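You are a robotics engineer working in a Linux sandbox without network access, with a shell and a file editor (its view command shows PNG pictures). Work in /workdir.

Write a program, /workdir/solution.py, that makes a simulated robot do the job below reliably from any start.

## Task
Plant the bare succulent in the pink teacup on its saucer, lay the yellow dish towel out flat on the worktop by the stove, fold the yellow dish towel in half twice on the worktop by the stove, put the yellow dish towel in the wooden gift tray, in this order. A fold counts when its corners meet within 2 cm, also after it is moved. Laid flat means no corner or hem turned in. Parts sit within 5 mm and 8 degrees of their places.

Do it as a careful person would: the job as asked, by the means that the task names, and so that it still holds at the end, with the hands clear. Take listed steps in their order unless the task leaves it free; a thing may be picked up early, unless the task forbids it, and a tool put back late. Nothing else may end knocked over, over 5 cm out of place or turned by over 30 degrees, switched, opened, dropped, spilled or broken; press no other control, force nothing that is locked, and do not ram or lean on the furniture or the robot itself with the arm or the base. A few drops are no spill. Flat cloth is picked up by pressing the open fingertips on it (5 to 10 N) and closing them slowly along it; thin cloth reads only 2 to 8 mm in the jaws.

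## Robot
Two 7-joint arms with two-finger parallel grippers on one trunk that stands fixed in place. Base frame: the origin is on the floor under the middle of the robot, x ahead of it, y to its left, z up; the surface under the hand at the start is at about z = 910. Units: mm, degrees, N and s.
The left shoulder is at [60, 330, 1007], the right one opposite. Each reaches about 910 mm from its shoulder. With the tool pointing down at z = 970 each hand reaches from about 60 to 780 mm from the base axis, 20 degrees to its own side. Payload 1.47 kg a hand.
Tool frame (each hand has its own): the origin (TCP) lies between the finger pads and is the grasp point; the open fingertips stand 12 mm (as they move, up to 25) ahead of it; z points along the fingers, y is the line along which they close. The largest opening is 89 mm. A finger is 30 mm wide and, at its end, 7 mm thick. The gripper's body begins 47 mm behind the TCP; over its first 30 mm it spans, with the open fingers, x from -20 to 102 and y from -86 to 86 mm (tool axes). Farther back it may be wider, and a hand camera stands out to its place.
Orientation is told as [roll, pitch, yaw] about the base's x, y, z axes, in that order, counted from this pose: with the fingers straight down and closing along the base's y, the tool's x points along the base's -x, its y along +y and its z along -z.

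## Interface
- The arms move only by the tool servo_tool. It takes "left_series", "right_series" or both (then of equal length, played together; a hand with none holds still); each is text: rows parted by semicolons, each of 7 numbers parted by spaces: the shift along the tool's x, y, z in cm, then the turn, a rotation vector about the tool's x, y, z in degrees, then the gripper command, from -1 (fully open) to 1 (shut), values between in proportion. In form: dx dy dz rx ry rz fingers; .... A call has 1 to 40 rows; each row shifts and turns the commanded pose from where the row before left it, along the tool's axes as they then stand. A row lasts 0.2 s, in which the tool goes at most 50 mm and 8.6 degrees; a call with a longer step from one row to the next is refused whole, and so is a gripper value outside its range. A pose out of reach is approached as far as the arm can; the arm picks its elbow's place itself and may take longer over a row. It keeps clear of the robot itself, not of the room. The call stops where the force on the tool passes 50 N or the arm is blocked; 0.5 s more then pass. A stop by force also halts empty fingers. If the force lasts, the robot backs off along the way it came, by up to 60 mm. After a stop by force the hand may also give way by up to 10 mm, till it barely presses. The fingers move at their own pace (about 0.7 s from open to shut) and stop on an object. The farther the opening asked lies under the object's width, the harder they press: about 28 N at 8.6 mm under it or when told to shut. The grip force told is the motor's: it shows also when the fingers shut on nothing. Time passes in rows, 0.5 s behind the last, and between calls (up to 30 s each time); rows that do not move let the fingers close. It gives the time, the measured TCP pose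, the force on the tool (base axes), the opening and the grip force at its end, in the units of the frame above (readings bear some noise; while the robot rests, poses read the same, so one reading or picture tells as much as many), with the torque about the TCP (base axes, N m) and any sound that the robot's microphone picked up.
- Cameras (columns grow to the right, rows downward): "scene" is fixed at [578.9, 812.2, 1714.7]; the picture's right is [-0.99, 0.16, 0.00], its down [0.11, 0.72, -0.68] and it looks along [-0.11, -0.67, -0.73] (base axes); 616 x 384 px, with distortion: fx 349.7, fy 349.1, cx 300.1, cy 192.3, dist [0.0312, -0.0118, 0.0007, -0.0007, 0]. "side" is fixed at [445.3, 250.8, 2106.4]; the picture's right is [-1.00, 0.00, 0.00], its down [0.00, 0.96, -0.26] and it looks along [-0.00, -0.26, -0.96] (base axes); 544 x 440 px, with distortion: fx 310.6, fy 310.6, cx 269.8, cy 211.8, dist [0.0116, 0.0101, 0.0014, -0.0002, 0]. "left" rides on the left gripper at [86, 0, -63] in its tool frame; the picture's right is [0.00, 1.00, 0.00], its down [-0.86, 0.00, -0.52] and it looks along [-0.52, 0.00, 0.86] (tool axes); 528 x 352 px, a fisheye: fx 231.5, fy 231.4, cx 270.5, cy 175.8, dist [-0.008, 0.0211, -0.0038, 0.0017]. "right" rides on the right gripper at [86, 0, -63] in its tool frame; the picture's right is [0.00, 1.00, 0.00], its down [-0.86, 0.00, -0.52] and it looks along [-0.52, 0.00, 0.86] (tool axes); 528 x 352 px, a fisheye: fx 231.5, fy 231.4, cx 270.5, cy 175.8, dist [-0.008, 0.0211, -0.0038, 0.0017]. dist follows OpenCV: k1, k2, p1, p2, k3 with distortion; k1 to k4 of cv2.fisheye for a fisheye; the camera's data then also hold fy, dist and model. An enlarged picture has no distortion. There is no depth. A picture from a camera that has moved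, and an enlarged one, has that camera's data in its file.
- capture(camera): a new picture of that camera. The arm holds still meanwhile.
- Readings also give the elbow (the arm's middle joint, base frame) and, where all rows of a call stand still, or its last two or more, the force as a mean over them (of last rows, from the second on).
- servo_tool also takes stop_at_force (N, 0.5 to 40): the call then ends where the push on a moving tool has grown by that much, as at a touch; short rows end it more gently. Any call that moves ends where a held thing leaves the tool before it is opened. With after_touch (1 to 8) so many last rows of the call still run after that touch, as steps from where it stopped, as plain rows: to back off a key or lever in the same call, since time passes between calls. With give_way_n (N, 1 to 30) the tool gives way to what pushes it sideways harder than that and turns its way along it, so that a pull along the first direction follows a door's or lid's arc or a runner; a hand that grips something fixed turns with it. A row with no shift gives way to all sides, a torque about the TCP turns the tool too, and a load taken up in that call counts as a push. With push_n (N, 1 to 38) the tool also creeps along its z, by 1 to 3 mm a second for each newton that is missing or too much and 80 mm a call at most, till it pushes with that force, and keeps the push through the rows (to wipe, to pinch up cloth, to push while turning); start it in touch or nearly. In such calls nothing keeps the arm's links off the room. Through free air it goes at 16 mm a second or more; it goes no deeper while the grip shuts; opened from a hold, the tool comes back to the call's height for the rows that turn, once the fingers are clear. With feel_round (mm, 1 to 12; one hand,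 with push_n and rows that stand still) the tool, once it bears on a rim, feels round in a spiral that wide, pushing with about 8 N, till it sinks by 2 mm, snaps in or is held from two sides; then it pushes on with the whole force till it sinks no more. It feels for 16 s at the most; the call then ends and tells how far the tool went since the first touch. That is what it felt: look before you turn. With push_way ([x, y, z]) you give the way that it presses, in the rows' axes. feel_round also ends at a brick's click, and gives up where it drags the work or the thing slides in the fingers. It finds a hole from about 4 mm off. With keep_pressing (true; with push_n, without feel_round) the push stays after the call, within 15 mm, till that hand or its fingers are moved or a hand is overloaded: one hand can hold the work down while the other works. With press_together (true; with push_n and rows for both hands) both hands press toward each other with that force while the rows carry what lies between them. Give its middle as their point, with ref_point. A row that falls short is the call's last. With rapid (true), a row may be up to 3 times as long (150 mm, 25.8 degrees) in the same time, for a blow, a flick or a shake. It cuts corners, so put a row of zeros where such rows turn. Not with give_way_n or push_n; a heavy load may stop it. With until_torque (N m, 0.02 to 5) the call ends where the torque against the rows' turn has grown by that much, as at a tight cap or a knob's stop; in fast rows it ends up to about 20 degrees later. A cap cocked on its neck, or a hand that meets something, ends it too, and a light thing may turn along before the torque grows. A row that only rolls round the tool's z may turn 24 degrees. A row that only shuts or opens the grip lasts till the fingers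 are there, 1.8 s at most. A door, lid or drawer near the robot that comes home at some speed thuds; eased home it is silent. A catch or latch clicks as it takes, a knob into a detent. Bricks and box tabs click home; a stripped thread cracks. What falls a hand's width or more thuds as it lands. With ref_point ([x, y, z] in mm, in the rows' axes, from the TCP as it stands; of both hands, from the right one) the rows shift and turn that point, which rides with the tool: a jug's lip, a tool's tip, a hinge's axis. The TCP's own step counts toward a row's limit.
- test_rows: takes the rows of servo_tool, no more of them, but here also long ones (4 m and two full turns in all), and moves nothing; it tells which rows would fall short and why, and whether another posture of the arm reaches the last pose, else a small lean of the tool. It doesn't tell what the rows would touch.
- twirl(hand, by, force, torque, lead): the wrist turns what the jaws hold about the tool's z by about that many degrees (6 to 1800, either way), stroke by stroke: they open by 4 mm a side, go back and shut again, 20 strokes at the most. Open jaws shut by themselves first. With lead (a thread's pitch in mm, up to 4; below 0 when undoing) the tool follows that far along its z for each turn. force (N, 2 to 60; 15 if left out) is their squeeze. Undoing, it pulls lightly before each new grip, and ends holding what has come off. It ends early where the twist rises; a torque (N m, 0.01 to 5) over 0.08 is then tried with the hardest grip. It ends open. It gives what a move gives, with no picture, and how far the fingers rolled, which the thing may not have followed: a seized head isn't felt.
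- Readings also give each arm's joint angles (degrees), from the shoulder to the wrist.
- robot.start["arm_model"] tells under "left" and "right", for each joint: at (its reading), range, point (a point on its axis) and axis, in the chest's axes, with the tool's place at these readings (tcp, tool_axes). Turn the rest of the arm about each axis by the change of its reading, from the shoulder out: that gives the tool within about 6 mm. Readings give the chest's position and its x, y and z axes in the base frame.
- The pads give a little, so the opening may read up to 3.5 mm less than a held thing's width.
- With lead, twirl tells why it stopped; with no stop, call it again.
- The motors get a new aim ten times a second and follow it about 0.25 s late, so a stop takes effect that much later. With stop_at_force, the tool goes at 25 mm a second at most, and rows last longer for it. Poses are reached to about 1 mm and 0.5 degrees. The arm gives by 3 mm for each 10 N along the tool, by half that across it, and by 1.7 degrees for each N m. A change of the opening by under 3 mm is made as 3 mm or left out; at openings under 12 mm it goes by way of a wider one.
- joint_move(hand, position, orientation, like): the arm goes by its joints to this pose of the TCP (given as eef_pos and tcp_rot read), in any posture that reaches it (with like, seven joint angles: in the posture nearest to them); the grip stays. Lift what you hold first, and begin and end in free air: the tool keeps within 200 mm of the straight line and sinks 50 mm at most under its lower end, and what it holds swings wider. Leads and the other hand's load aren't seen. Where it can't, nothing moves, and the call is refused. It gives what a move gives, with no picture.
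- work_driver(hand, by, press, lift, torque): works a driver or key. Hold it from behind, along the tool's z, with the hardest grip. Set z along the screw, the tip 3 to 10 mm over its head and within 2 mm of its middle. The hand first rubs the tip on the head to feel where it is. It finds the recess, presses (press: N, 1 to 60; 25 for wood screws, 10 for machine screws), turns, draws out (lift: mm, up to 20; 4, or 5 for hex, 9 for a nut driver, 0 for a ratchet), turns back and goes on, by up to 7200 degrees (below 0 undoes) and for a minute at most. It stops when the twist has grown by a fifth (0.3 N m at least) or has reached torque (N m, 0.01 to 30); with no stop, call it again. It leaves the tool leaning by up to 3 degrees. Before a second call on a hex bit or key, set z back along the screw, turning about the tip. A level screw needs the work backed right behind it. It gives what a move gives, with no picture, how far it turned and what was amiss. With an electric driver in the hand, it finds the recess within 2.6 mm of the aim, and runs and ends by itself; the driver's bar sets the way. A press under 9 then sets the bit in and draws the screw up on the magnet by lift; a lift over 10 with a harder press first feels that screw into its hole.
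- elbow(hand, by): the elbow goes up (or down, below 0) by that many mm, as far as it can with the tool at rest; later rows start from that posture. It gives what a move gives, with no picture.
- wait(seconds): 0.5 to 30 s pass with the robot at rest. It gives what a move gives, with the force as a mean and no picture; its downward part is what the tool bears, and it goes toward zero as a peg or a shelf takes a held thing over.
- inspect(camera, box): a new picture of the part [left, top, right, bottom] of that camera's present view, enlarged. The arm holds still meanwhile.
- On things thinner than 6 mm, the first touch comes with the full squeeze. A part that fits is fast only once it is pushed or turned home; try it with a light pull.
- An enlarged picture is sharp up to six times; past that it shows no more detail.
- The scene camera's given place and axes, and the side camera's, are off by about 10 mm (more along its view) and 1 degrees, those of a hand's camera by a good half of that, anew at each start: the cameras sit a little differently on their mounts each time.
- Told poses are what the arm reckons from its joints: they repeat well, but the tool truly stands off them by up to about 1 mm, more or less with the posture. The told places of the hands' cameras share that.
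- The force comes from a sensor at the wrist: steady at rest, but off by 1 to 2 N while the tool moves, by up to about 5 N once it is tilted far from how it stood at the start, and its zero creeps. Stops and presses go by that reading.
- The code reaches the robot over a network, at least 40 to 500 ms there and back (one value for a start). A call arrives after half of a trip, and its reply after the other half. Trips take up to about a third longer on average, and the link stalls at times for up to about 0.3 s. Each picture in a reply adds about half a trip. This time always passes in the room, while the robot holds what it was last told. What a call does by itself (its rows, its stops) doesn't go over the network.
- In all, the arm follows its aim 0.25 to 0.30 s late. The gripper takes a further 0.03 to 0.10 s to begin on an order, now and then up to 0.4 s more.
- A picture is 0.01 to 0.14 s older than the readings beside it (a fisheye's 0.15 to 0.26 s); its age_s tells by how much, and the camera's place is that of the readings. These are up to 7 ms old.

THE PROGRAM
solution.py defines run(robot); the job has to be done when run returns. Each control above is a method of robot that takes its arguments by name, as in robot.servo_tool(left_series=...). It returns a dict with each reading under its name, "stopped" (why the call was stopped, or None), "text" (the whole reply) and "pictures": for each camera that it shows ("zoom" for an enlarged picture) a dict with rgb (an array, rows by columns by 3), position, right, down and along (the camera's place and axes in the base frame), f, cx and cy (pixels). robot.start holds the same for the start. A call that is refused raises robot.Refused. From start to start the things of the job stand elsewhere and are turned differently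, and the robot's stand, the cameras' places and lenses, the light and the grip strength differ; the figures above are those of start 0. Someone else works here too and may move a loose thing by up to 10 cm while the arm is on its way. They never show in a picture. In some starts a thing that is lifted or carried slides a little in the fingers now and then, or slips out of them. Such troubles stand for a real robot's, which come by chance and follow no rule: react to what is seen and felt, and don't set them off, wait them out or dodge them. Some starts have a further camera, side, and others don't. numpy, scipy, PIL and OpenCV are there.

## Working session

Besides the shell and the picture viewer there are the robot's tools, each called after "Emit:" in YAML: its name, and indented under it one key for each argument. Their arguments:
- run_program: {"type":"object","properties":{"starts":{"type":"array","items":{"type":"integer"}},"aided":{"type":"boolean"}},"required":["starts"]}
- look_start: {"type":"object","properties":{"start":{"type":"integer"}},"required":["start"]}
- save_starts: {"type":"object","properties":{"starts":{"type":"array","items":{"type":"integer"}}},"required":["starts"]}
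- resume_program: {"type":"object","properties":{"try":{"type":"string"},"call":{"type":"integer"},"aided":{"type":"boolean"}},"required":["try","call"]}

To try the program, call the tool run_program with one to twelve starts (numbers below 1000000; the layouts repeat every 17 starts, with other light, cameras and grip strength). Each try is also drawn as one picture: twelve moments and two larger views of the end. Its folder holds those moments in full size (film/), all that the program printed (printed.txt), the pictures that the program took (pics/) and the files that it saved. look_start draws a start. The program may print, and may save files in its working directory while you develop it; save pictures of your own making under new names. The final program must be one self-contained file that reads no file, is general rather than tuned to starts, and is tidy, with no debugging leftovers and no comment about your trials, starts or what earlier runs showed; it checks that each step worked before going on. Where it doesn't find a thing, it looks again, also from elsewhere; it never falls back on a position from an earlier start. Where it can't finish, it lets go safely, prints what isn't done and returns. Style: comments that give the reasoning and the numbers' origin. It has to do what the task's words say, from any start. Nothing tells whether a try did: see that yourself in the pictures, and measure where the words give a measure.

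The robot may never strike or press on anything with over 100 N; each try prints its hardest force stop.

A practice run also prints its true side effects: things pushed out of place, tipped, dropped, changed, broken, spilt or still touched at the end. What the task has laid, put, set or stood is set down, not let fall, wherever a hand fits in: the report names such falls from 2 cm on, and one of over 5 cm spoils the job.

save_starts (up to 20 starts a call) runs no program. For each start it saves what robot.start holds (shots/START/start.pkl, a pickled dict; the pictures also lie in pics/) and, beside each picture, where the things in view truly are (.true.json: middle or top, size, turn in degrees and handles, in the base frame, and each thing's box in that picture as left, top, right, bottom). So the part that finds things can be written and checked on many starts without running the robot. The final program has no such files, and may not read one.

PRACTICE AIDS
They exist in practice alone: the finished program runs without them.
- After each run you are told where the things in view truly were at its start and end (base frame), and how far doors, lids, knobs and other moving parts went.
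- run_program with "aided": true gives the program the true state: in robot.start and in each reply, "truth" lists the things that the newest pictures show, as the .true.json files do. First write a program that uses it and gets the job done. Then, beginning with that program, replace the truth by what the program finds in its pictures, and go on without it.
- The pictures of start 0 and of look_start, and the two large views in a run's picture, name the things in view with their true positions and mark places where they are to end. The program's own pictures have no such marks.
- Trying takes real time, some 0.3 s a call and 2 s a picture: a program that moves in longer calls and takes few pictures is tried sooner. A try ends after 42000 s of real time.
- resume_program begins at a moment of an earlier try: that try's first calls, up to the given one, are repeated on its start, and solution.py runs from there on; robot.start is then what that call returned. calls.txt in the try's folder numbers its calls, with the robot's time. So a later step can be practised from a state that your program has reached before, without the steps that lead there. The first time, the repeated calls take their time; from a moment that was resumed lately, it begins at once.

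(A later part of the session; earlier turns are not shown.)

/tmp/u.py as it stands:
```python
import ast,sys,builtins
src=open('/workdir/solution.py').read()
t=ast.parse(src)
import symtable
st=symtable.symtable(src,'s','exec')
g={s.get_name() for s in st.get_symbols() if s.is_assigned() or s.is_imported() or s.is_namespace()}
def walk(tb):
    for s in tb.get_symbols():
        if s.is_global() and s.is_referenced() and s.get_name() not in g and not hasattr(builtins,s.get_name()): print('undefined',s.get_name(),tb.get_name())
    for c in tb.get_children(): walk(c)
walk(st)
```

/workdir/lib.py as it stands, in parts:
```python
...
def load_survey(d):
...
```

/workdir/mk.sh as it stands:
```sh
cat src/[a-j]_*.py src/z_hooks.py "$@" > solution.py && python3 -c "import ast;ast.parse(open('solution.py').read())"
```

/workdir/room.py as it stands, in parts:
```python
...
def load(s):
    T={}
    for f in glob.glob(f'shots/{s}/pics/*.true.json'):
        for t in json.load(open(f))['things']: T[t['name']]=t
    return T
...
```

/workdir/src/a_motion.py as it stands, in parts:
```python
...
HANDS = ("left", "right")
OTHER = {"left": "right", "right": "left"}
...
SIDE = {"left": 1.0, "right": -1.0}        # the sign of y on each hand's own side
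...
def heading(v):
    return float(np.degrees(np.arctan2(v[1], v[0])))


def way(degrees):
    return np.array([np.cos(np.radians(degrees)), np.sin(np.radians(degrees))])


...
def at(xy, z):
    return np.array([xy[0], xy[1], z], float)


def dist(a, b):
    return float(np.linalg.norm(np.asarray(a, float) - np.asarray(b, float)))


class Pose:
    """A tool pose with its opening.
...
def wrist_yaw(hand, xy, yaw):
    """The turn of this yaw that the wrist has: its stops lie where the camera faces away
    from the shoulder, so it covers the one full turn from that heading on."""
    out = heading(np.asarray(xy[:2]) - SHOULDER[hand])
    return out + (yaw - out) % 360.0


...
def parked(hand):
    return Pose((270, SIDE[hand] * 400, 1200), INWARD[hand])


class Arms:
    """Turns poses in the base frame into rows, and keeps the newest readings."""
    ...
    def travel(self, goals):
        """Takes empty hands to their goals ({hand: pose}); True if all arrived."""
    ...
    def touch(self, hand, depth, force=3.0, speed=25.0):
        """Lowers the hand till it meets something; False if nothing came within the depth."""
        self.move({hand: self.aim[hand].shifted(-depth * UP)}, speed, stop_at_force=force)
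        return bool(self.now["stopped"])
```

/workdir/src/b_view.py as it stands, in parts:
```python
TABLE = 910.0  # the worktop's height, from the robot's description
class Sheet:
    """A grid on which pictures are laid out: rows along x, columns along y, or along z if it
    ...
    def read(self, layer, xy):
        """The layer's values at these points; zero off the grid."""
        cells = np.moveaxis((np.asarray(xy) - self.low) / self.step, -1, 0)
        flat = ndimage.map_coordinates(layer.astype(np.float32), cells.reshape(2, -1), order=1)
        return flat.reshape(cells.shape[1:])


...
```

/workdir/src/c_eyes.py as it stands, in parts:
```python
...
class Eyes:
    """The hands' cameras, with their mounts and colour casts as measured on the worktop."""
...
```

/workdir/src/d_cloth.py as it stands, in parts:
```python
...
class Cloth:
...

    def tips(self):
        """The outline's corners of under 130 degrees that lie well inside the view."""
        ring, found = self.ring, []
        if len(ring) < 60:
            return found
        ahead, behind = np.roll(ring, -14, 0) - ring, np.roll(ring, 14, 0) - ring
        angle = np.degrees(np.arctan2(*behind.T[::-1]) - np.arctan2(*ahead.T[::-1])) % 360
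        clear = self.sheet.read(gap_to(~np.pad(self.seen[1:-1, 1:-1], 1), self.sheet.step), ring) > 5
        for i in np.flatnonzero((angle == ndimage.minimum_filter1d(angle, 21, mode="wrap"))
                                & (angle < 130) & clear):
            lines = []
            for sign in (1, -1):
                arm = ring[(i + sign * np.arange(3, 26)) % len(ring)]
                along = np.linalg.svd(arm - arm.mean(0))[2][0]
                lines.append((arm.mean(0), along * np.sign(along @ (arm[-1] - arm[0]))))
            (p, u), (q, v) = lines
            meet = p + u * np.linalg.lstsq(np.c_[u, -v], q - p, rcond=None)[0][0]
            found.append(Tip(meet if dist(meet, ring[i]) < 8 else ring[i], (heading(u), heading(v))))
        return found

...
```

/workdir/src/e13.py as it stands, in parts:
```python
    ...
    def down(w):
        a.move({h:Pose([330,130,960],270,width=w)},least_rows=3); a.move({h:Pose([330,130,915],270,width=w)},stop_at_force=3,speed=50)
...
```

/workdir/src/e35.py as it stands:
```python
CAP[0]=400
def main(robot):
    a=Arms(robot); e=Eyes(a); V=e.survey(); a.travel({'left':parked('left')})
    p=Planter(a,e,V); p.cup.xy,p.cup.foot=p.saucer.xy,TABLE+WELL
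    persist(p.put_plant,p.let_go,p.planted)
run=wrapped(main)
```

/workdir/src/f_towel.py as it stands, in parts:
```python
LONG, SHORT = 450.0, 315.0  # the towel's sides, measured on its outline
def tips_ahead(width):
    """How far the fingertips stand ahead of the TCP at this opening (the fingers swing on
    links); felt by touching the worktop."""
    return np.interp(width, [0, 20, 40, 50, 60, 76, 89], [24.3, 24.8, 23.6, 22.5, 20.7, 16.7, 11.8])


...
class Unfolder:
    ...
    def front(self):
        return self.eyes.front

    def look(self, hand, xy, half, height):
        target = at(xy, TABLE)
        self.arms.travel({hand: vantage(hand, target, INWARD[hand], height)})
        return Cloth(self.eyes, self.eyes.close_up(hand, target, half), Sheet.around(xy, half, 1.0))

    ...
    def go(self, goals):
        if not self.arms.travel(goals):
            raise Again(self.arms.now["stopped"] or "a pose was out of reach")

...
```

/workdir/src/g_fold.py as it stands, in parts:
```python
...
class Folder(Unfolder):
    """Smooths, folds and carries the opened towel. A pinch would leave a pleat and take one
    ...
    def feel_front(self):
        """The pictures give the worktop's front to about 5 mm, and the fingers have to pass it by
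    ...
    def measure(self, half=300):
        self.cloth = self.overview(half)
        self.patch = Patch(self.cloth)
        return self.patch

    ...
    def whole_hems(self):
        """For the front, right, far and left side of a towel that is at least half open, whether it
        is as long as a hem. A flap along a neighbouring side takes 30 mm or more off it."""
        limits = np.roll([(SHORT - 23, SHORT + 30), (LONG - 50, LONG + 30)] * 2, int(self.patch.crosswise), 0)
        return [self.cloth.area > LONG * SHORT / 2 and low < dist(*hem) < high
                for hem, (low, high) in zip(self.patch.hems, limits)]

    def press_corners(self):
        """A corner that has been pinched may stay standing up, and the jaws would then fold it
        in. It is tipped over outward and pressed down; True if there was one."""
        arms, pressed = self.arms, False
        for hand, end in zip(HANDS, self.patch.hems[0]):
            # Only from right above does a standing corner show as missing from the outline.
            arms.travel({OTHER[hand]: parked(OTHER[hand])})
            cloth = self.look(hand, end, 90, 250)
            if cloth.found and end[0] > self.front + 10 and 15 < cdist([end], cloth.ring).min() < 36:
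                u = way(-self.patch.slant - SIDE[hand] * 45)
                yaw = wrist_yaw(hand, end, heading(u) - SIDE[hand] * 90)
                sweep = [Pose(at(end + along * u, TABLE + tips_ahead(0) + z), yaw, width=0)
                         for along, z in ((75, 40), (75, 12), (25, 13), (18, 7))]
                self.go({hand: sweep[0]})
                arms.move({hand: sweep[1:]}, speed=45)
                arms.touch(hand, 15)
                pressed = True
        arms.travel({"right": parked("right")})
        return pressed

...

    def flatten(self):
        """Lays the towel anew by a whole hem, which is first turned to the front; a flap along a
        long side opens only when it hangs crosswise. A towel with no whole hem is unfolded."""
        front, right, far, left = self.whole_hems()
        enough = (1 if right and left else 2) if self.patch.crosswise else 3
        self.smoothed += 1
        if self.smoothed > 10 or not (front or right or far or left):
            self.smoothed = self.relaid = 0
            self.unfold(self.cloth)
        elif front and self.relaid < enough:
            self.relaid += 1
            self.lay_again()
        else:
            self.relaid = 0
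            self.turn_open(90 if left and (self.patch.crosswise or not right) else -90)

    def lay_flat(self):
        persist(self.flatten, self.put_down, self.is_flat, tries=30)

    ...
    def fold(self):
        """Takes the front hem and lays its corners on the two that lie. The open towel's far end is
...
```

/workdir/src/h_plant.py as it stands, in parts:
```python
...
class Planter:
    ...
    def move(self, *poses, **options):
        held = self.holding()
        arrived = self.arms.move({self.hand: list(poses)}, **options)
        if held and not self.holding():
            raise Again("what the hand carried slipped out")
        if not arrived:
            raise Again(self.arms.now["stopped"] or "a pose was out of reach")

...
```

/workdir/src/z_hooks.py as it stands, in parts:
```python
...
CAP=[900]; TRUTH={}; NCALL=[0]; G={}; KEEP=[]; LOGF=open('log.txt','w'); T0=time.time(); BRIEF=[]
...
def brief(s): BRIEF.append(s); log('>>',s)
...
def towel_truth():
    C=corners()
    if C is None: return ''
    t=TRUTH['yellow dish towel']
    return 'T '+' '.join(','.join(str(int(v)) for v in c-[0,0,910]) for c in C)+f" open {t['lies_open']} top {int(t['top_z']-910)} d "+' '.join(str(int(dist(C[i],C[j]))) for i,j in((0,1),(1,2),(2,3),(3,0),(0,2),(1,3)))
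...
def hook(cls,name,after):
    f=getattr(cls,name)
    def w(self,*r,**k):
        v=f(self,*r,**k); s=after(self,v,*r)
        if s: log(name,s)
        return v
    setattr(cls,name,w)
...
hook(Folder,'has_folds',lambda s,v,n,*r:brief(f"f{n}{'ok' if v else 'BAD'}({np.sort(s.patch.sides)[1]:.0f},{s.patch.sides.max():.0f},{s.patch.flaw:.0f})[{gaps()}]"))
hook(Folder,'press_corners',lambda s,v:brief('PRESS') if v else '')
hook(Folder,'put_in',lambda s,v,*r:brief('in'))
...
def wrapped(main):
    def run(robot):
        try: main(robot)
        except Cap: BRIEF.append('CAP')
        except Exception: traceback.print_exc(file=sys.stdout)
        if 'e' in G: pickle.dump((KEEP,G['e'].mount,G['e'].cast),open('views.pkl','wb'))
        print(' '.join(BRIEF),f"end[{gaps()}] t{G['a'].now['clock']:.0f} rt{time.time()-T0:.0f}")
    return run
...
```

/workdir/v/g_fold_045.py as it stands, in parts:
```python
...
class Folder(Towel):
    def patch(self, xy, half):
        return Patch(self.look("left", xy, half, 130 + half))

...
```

View /workdir/v/m.png

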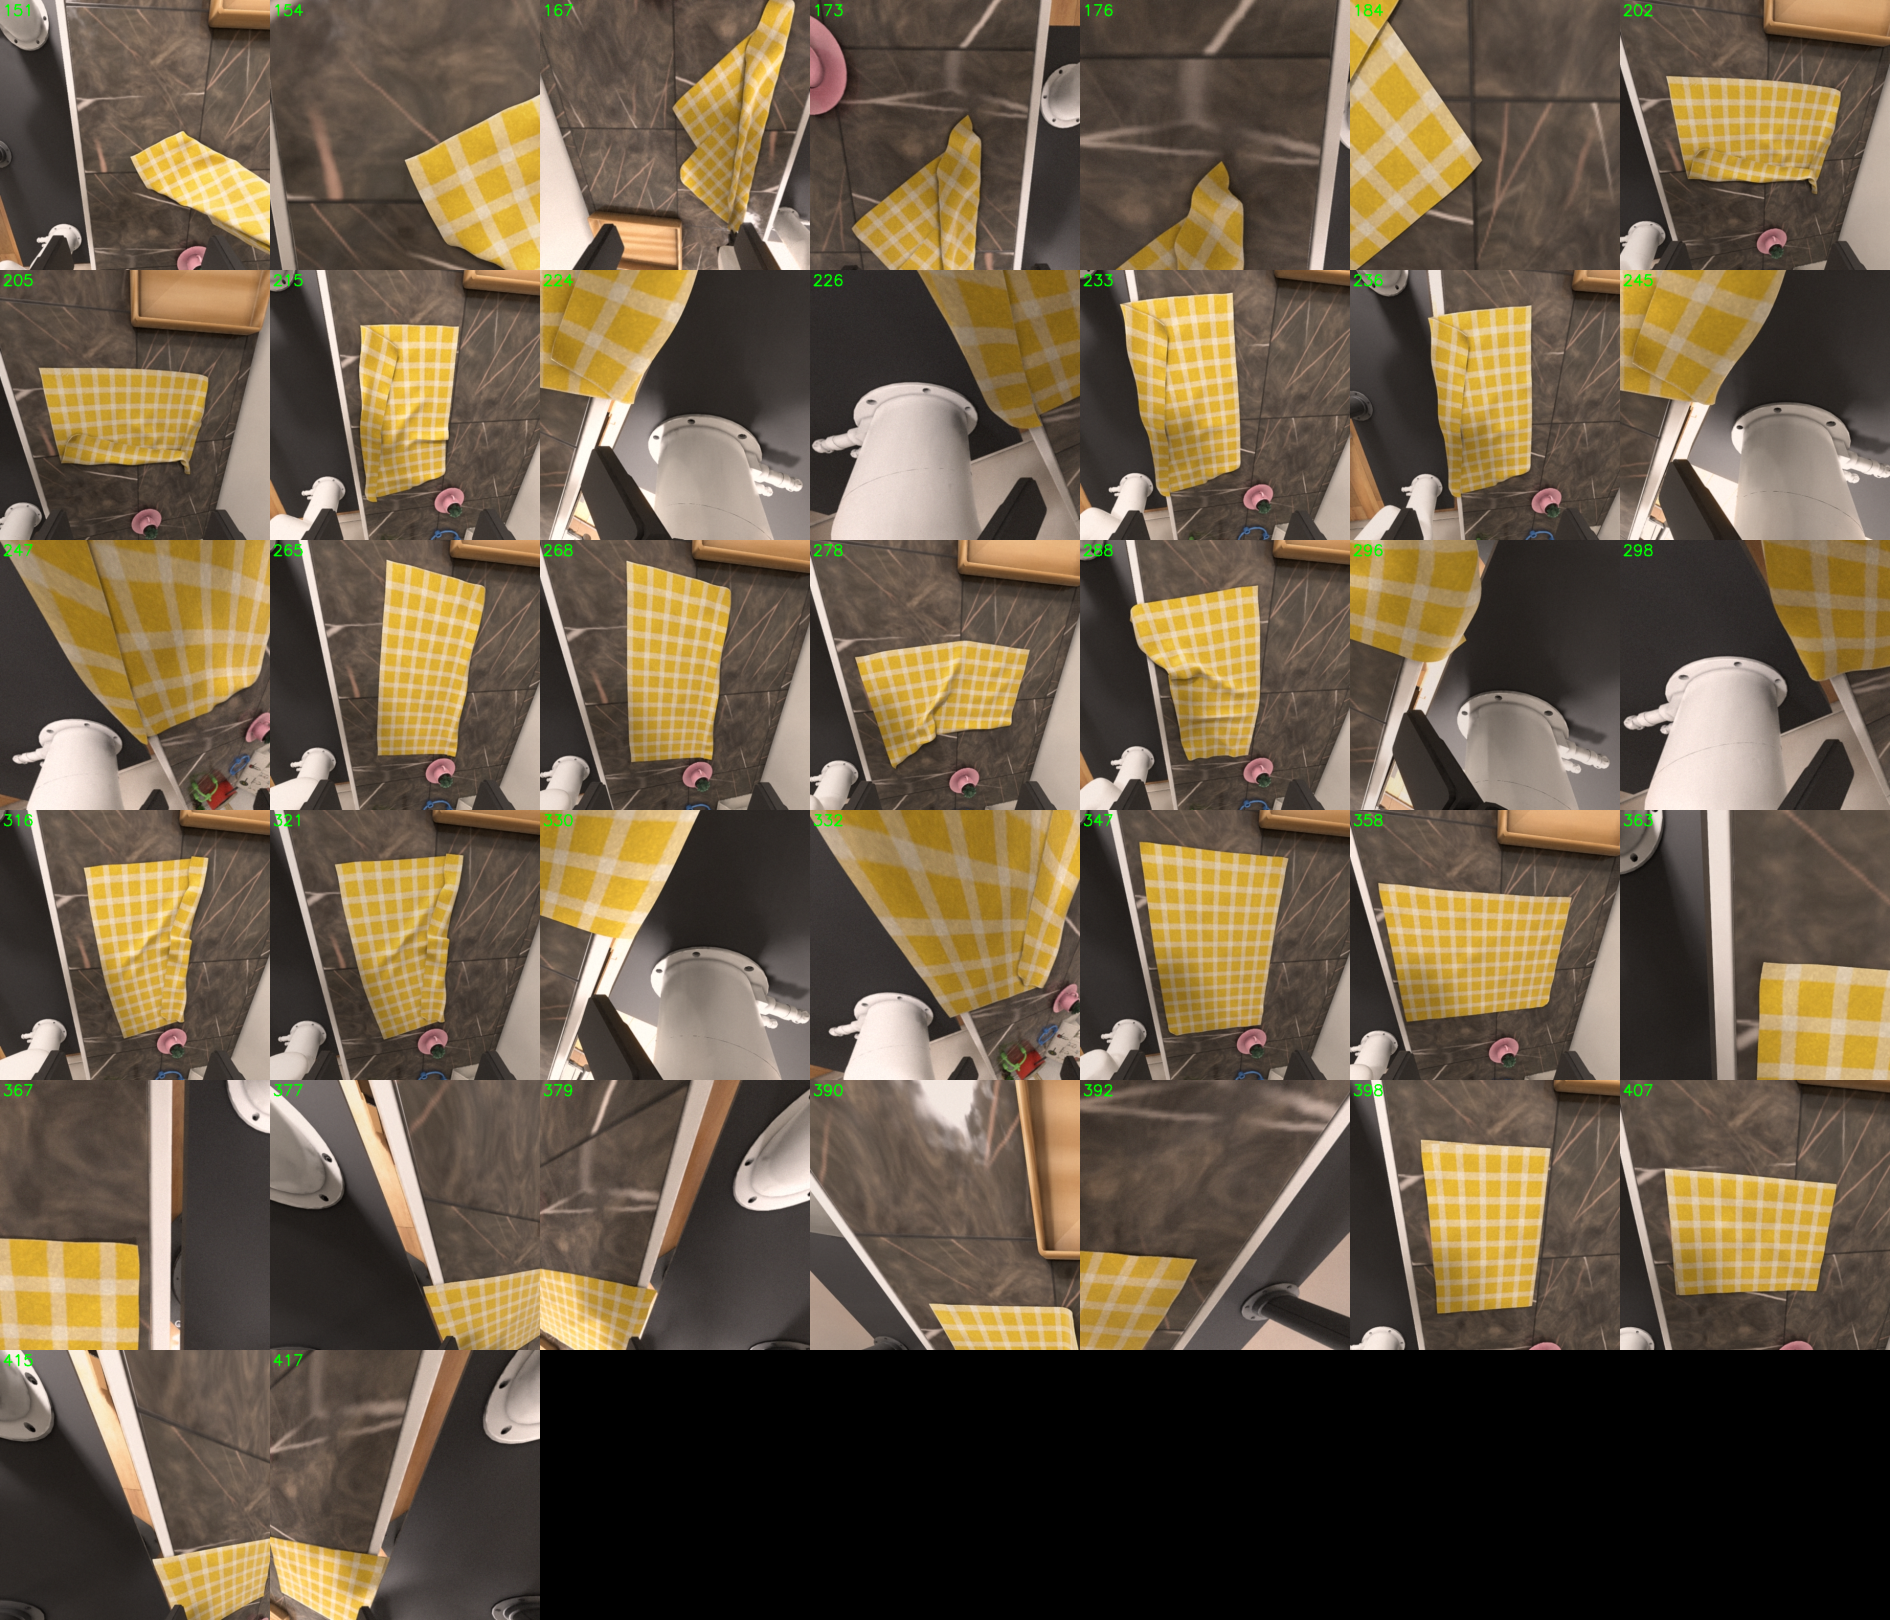

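```bash
cd /workdir && python3 - <<'E'
import re
p='src/d_cloth.py'; s=open(p).read()
s=s.replace('''    def tips(self):
        """The outline's corners of under 130 degrees that lie well inside the view."""''','''    def tips(self, widest=130):
        """The outline's corners of under so many degrees that lie well inside the view."""''')
s=s.replace("& (angle < 130) & clear","& (angle < widest) & clear")
open(p,'w').write(s)
p='src/g_fold.py'; s=open(p).read()
a=s.index("    def press_corners(self):"); b=s.index("    def flatten(self):")
s=s[:a]+'''    def lies(self, hand, corner):
        """Whether this corner lies out flat. One that stands up shows only from right above, where
        it blunts the smoothed outline from about 105 degrees to about 135."""
        self.arms.travel({OTHER[hand]: parked(OTHER[hand])})
        return any(dist(tip.xy, corner) < 40 for tip in self.look(hand, corner, 90, 220).tips(120))

    def press_down(self, hand, corner):
        """A front corner that has been pinched may stay standing up, and the jaws would then fold
        it in. It is tipped over outward and pressed down."""
        u = way(-self.patch.slant - SIDE[hand] * 45)
        yaw = wrist_yaw(hand, corner, heading(u) - SIDE[hand] * 90)
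        sweep = [Pose(at(corner + along * u, TABLE + tips_ahead(0) + z), yaw, width=0)
                 for along, z in ((75, 40), (75, 12), (25, 13), (18, 7))]
        self.arms.travel({OTHER[hand]: parked(OTHER[hand])})
        self.go({hand: sweep[0]})
        self.arms.move({hand: sweep[1:]}, speed=45)
        self.arms.touch(hand, 15)

    def is_flat(self):
        """Whether the outline is the towel's full rectangle, lengthwise, and all corners lie. The
        least corner or hem that the cloth turns in takes 20 mm off it; it is good to about 5."""
        if self.measure().crosswise or not self.whole_hems()[0]:
            return False
        standing = [(hand, end) for hand, end in zip(HANDS, self.patch.hems[0]) if not self.lies(hand, end)]
        for hand, end in standing:
            if end[0] > self.front + 10:  # the fingers need worktop under them
                self.press_down(hand, end)
        if standing:
            self.measure()
        # By the wall there is no room to press a corner; laid anew, it comes to the front.
        unsure = standing + list(zip(HANDS, self.patch.hems[2][::-1]))
        errors = np.sort(self.patch.sides) - 5 - (SHORT, SHORT, LONG, LONG)
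        flat = self.patch.flaw < 12 and np.abs(errors).max() < 12 and all(self.lies(*corner) for corner in unsure)
        self.arms.travel({"right": parked("right")})
        return flat

'''+s[b:]
open(p,'w').write(s)
p='src/z_hooks.py'; s=open(p).read()
s=s.replace("hook(Folder,'press_corners',lambda s,v:brief('PRESS') if v else '')","hook(Folder,'press_down',lambda s,v,*r:brief('PRESS'))\nhook(Folder,'lies',lambda s,v,h,c:brief(f'lies{h[0]}{c[0]:.0f}:{int(v)}') or towel_truth())")
open(p,'w').write(s)
E
cat src/e38.py src/e36.py; cat src/cal49.py | cut -c1-200
for d in 063_start72 062_start58 057_start44; do echo $d; paste <(ls runs/$d/pics | grep zoom.png | cut -c1-3) <(grep inspect runs/$d/calls.txt | cut -d' ' -f1) | tr '\t\n' ': '; echo; done
grep -n "class Planter" -A28 src/h_plant.py
```

```text
np.set_printoptions(precision=1, suppress=True, linewidth=200)
def run(robot):
    a=Arms(robot); h='right'
    p=a.aim[h].but(width=80); print('start',p.p,p.yaw,p.lean,a.now['right_joint angles'])
    a.move({h:p.shifted(-15*UP)})
    a.move({h:p.shifted(-65*UP)},stop_at_force=2.5)
    print(a.place(h),a.force(h),a.now[h+'_ft_torque'],a.now['stopped'],a.now['right_joint angles'])
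    a.move({h:a.aim[h].shifted(-2*UP)},speed=5)
    print(a.place(h),a.force(h),a.now[h+'_ft_torque'],a.now['stopped'])
    ax=a.axes(h)
    for s in (1,-1): print('tip',a.place(h)+ax@(0,s*47,15),'link',a.place(h)+ax@(0,s*82,-47))
    for c in ('right','scene','side'): r=a.call('capture',camera=c)
    a.call('inspect',camera='side',box=[150,60,270,180])

np.set_printoptions(precision=1, suppress=True, linewidth=200)
def run(robot):
    a=Arms(robot); e=Eyes(a); e.front,e.wall=201.5,826.; f=Folder(a,e)
    class P: crosswise=False
    f.patch=P; f.span=258.0; y=-3.0; front=e.front
    def show(tag):
        for h in HANDS:
            ax=a.axes(h); w=a.opening(h); pad=a.place(h)+tips_ahead(w)*ax[:,2]-np.sign(ax[2,1])*w/2*ax[:,1]
            print(tag,h[0],'t%.1f'%a.now['clock'],'pad',pad-[0,0,910],'w',w,'F',a.force(h),'T',a.now[h+'_ft_torque'],'rot',a.now[h+'_tcp_rot'],'J',a.now[h+'_joint angles'],(a.now['stopped'] or '')[:80])
    def mv(st,**k): a.move({h:[raised(h,s[h]) for s in st] for h in HANDS},**k)
    show('start')
    mv([f.hem((front+dx,y),z,width=OPEN) for dx,z in((-37,20),(-37,-35),(-8,-35))]); show('under')
    mv([f.hem((front-7,y),7,width=OPEN)],speed=60); show('up')
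    mv([f.hem((front-7,y),7,width=w) for w in (70,52,36,22,10,0,0)]); show('shut'); print(a.now['text'][:900])
    for c in ('left','scene'): a.call('capture',camera=c)

CAL=({'left': [0.40639369142401205, 3.3814761442175185, -11.55191408904273, -0.2113840539595605, -0.12969655719813838, 0.003936900760581173], 'right': [-5.215479266988871, -3.7912524424843386, 1.57444
063_start72
020:16 024:19 027:22 044:35 047:38 051:41 061:49 064:52 085:68 114:92 118:95 122:99 135:109 142:115 145:118 164:134 170:139 183:150 190:156 193:159 201:166 219:182 222:185 233:195 242:203 244:205 260:219 271:229 275:233 279:237 289:246 291:248 302:258 304:260 310:266 319:274 327:282 329:284 338:292 340:294 346:300 355:308 374:326 376:328 391:342 405:355 
062_start58
020:16 024:19 027:22 044:35 047:38 050:41 070:57 103:83 106:86 111:90 125:102 129:106 133:109 151:124 154:127 167:138 173:143 176:146 184:153 202:169 205:172 215:181 224:189 226:191 233:197 236:200 245:208 247:210 265:226 268:229 278:238 288:247 296:255 298:257 316:273 321:278 330:286 332:288 347:302 358:313 363:317 367:321 377:331 379:333 390:343 392:345 398:351 407:359 415:367 417:369 425:377 427:379 434:385 442:393 461:411 463:413 479:428 492:441 
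057_start44
019:16 030:25 033:28 037:31 054:44 057:47 060:50 078:65 103:85 106:88 111:92 124:102 129:107 139:115 158:131 164:136 177:147 180:150 197:164 200:167 210:176 220:185 222:187 238:201 248:210 252:214 256:218 266:227 268:229 281:241 285:245 293:252 298:257 307:265 309:267 319:277 321:279 328:285 336:293 345:301 347:303 355:311 357:313 364:319 372:327 392:345 394:347 407:360 421:373 
8:class Planter:
9-    """The right hand's work: the cup on its saucer, and the succulent in the cup.
10-
11-    A grip is a pair of angles: the yaw counted from the way the arm points, which keeps the
12-    wrist alike from place to place, and the lean toward that yaw.
13-    """
14-
15-    hand = "right"
16-
17-    def __init__(self, arms, eyes, views):
18-        self.arms, self.eyes = arms, eyes
19-        self.saucer = Thing("saucer", lit_pink, 18, 56.5)
20-        self.cup = Thing("teacup", pink, 52, 27)
21-        self.plant = Thing("succulent", leaf, 52, 21)
22-        others = clutter(eyes, views)
23-        for thing in (self.saucer, self.cup, self.plant):
24-            find(eyes, thing, views)
25-            others &= thing.outside(eyes.worktop.xy - thing.xy, 0) > 22
26-        self.room = gap_to(others, eyes.worktop.step)
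27-        self.goal, self.cup_grip, self.tried = self.saucer.xy, (180, 0), []
28-
29-    def pose(self, xy, height, grip, width):
30-        """Leaning fingers stand back a little, so that their pads still meet the thing's middle."""
31-        yaw = heading(xy - SHOULDER[self.hand]) + grip[0]
32-        return Pose(at(xy - grip[1] / 6 * way(yaw), TABLE + height), yaw, grip[1] * way(yaw), width)
33-
34-    def clearance(self, xy, moved):
35-        """The free radius round these places; the thing that is to be moved does not count."""
36-        free = self.eyes.worktop.read(self.room, xy)
```

```bash
cd /workdir && python3 - <<'E'
from lib import *
out={}
for d,call in (('063_start72',229),('062_start58',313)):
    e,V,T=load_survey('runs/'+d); cast=pickle.load(open(f'runs/{d}/svy.pkl','rb'))[1]
    t=[float(l.split()[1]) for l in open(f'runs/{d}/calls.txt') if l.split()[0]==str(call)][0]
    out[t]=({h:e.mount[h].tolist() for h in HANDS},{h:np.array(cast[h]).tolist() for h in HANDS},float(e.front),float(e.wall))
    print(d,t,e.front,e.wall)
open('src/e39.py','w').write('CALS='+repr(out)+'''
def main(robot):
    a=Arms(robot); e=Eyes(a); f=Folder(a,e)
    m,c,e.front,e.wall=CALS[min(CALS,key=lambda t:abs(t-robot.start['clock']))]
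    e.mount={h:np.array(v) for h,v in m.items()}; e.cast={h:np.array(v) for h,v in c.items()}
    e.worktop=Sheet((e.front+5,-850),(e.wall,800),3.0); f.xy=np.array([e.front+257,0.]); CAP[0]=a.now['clock']+450
    f.feel_front()
    f.lay_flat(); f.fold(); f.fold()
run=wrapped(main)
''')
E
sh mk.sh src/e39.py && echo built
```

```text
063_start72 490.8 191.5 820.0
062_start58 606.8 191.5 820.0
built
```

Emit:
resume_program:
  try: "063_start72"
  call: 229
  aided: true

```text
start 72: the program ran to its end; ended at 778 s after 140 calls; force stops 1, the hardest at 71 N; side effects: none; picture: runs/064_start72/film.png
truly, at the start (base frame, mm): small pink saucer middle [536.0, -353.0, 919.0], turned -81.0 degrees; pink teacup middle [663.0, -267.0, 936.0], turned -63.0 degrees; bare succulent middle [684.0, -448.0, 945.0], turned -152.0 degrees; yellow dish towel middle [559.0, -6.0, 933.0], its own corners [[477.0, 102.0, 922.0], [572.0, 69.0, 923.0], [613.0, -117.0, 911.0], [497.0, 37.0, 946.0]], 19% lying open; worktop by the stove top [510.0, 0.0, 910.0], turned -90.0 degrees; tray top [535.0, 471.0, 917.0], turned -83.0 degrees; sweet pea seedling middle [257.0, -670.0, 951.0], turned -90.0 degrees; green trellis dome middle [308.0, -550.0, 948.0], turned -90.0 degrees; old red saucepan middle [402.0, -675.0, 962.0], turned -90.0 degrees; sweet pea seedling middle [257.0, -742.0, 951.0], turned -90.0 degrees; sweet pea seedling middle [257.0, -814.0, 951.0], turned -90.0 degrees; beaded cane middle [462.0, -895.0, 1060.0], turned -90.0 degrees; blue trellis hoop middle [526.0, -550.0, 918.0], turned -90.0 degrees; beaded cane middle [462.0, -945.0, 1060.0], turned -90.0 degrees; yellow ball finial middle [252.0, -882.0, 929.0], turned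 -90.0 degrees; beaded cane middle [462.0, -995.0, 1060.0], turned -90.0 degrees
truly, at the end (base frame, mm): small pink saucer middle [536.0, -353.0, 919.0], turned -81.0 degrees; pink teacup middle [537.0, -362.0, 941.0], turned -73.0 degrees; bare succulent middle [534.0, -352.0, 962.0], turned -145.0 degrees; yellow dish towel middle [399.0, -4.0, 914.0], its own corners [[472.0, -115.0, 916.0], [473.0, -117.0, 913.0], [466.0, -113.0, 911.0], [468.0, -113.0, 917.0]], 25% lying open; worktop by the stove top [510.0, 0.0, 910.0], turned -90.0 degrees; tray top [635.0, 471.0, 917.0], turned -90.0 degrees; green trellis dome middle [308.0, -550.0, 948.0], turned -90.0 degrees; sweet pea seedling middle [257.0, -670.0, 951.0], turned -90.0 degrees; blue trellis hoop middle [526.0, -550.0, 918.0], turned -90.0 degrees; sweet pea seedling middle [257.0, -742.0, 951.0], turned -90.0 degrees; old red saucepan middle [402.0, -675.0, 962.0], turned -90.0 degrees
no:60/0.65 s510 s244 liesl242:1 liesr262:1 liesl693:1 liesr718:1 FLAT:6/0.99 f1ok(232,325,5)[8/3] f2ok(164,237,6)[8/4/3/6/8/7] end[8/4/3/6/8/7] t777 rt3504
```

Emit:
resume_program:
  try: "062_start58"
  call: 313
  aided: true

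```text
start 58: the program ran to its end; ended at 827 s after 130 calls; force stops 0; side effects: none; picture: runs/065_start58/film.png
truly, at the start (base frame, mm): small pink saucer middle [514.0, -314.0, 919.0], turned -150.0 degrees; pink teacup middle [670.0, -246.0, 936.0], turned 99.0 degrees; bare succulent middle [644.0, -418.0, 945.0], turned 96.0 degrees; yellow dish towel middle [607.0, -28.0, 936.0], its own corners [[554.0, 73.0, 924.0], [644.0, 48.0, 928.0], [630.0, -159.0, 911.0], [563.0, 46.0, 941.0]], 18% lying open; worktop by the stove top [510.0, 0.0, 910.0], turned -90.0 degrees; tray top [516.0, 366.0, 917.0], turned -96.0 degrees; wooden gift tray middle [516.0, 366.0, 930.0], turned -96.0 degrees
truly, at the end (base frame, mm): small pink saucer middle [513.0, -314.0, 919.0], turned -150.0 degrees; pink teacup middle [511.0, -306.0, 941.0], turned 93.0 degrees; bare succulent middle [511.0, -316.0, 962.0], turned 107.0 degrees; yellow dish towel middle [393.0, 22.0, 914.0], its own corners [[463.0, -92.0, 912.0], [458.0, -94.0, 912.0], [455.0, -95.0, 911.0], [465.0, -79.0, 916.0]], 26% lying open; worktop by the stove top [510.0, 0.0, 910.0], turned -90.0 degrees; tray top [633.0, 368.0, 917.0], turned -90.0 degrees; green trellis dome middle [308.0, -550.0, 948.0], turned -90.0 degrees; sweet pea seedling middle [257.0, -670.0, 951.0], turned -90.0 degrees; blue trellis hoop middle [526.0, -550.0, 918.0], turned -90.0 degrees; sweet pea seedling middle [257.0, -742.0, 951.0], turned -90.0 degrees; old red saucepan middle [402.0, -675.0, 962.0], turned -90.0 degrees
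liesl226:1 liesr212:1 liesl685:1 liesr671:0 no:10/1.0 relay liesl240:1 liesr222:1 liesl694:1 liesr681:1 FLAT:8/1.0 f1ok(235,328,7)[3/14] f2ok(168,235,8)[3/13/5/19/8/17] end[3/13/5/19/8/17] t827 rt3897
```

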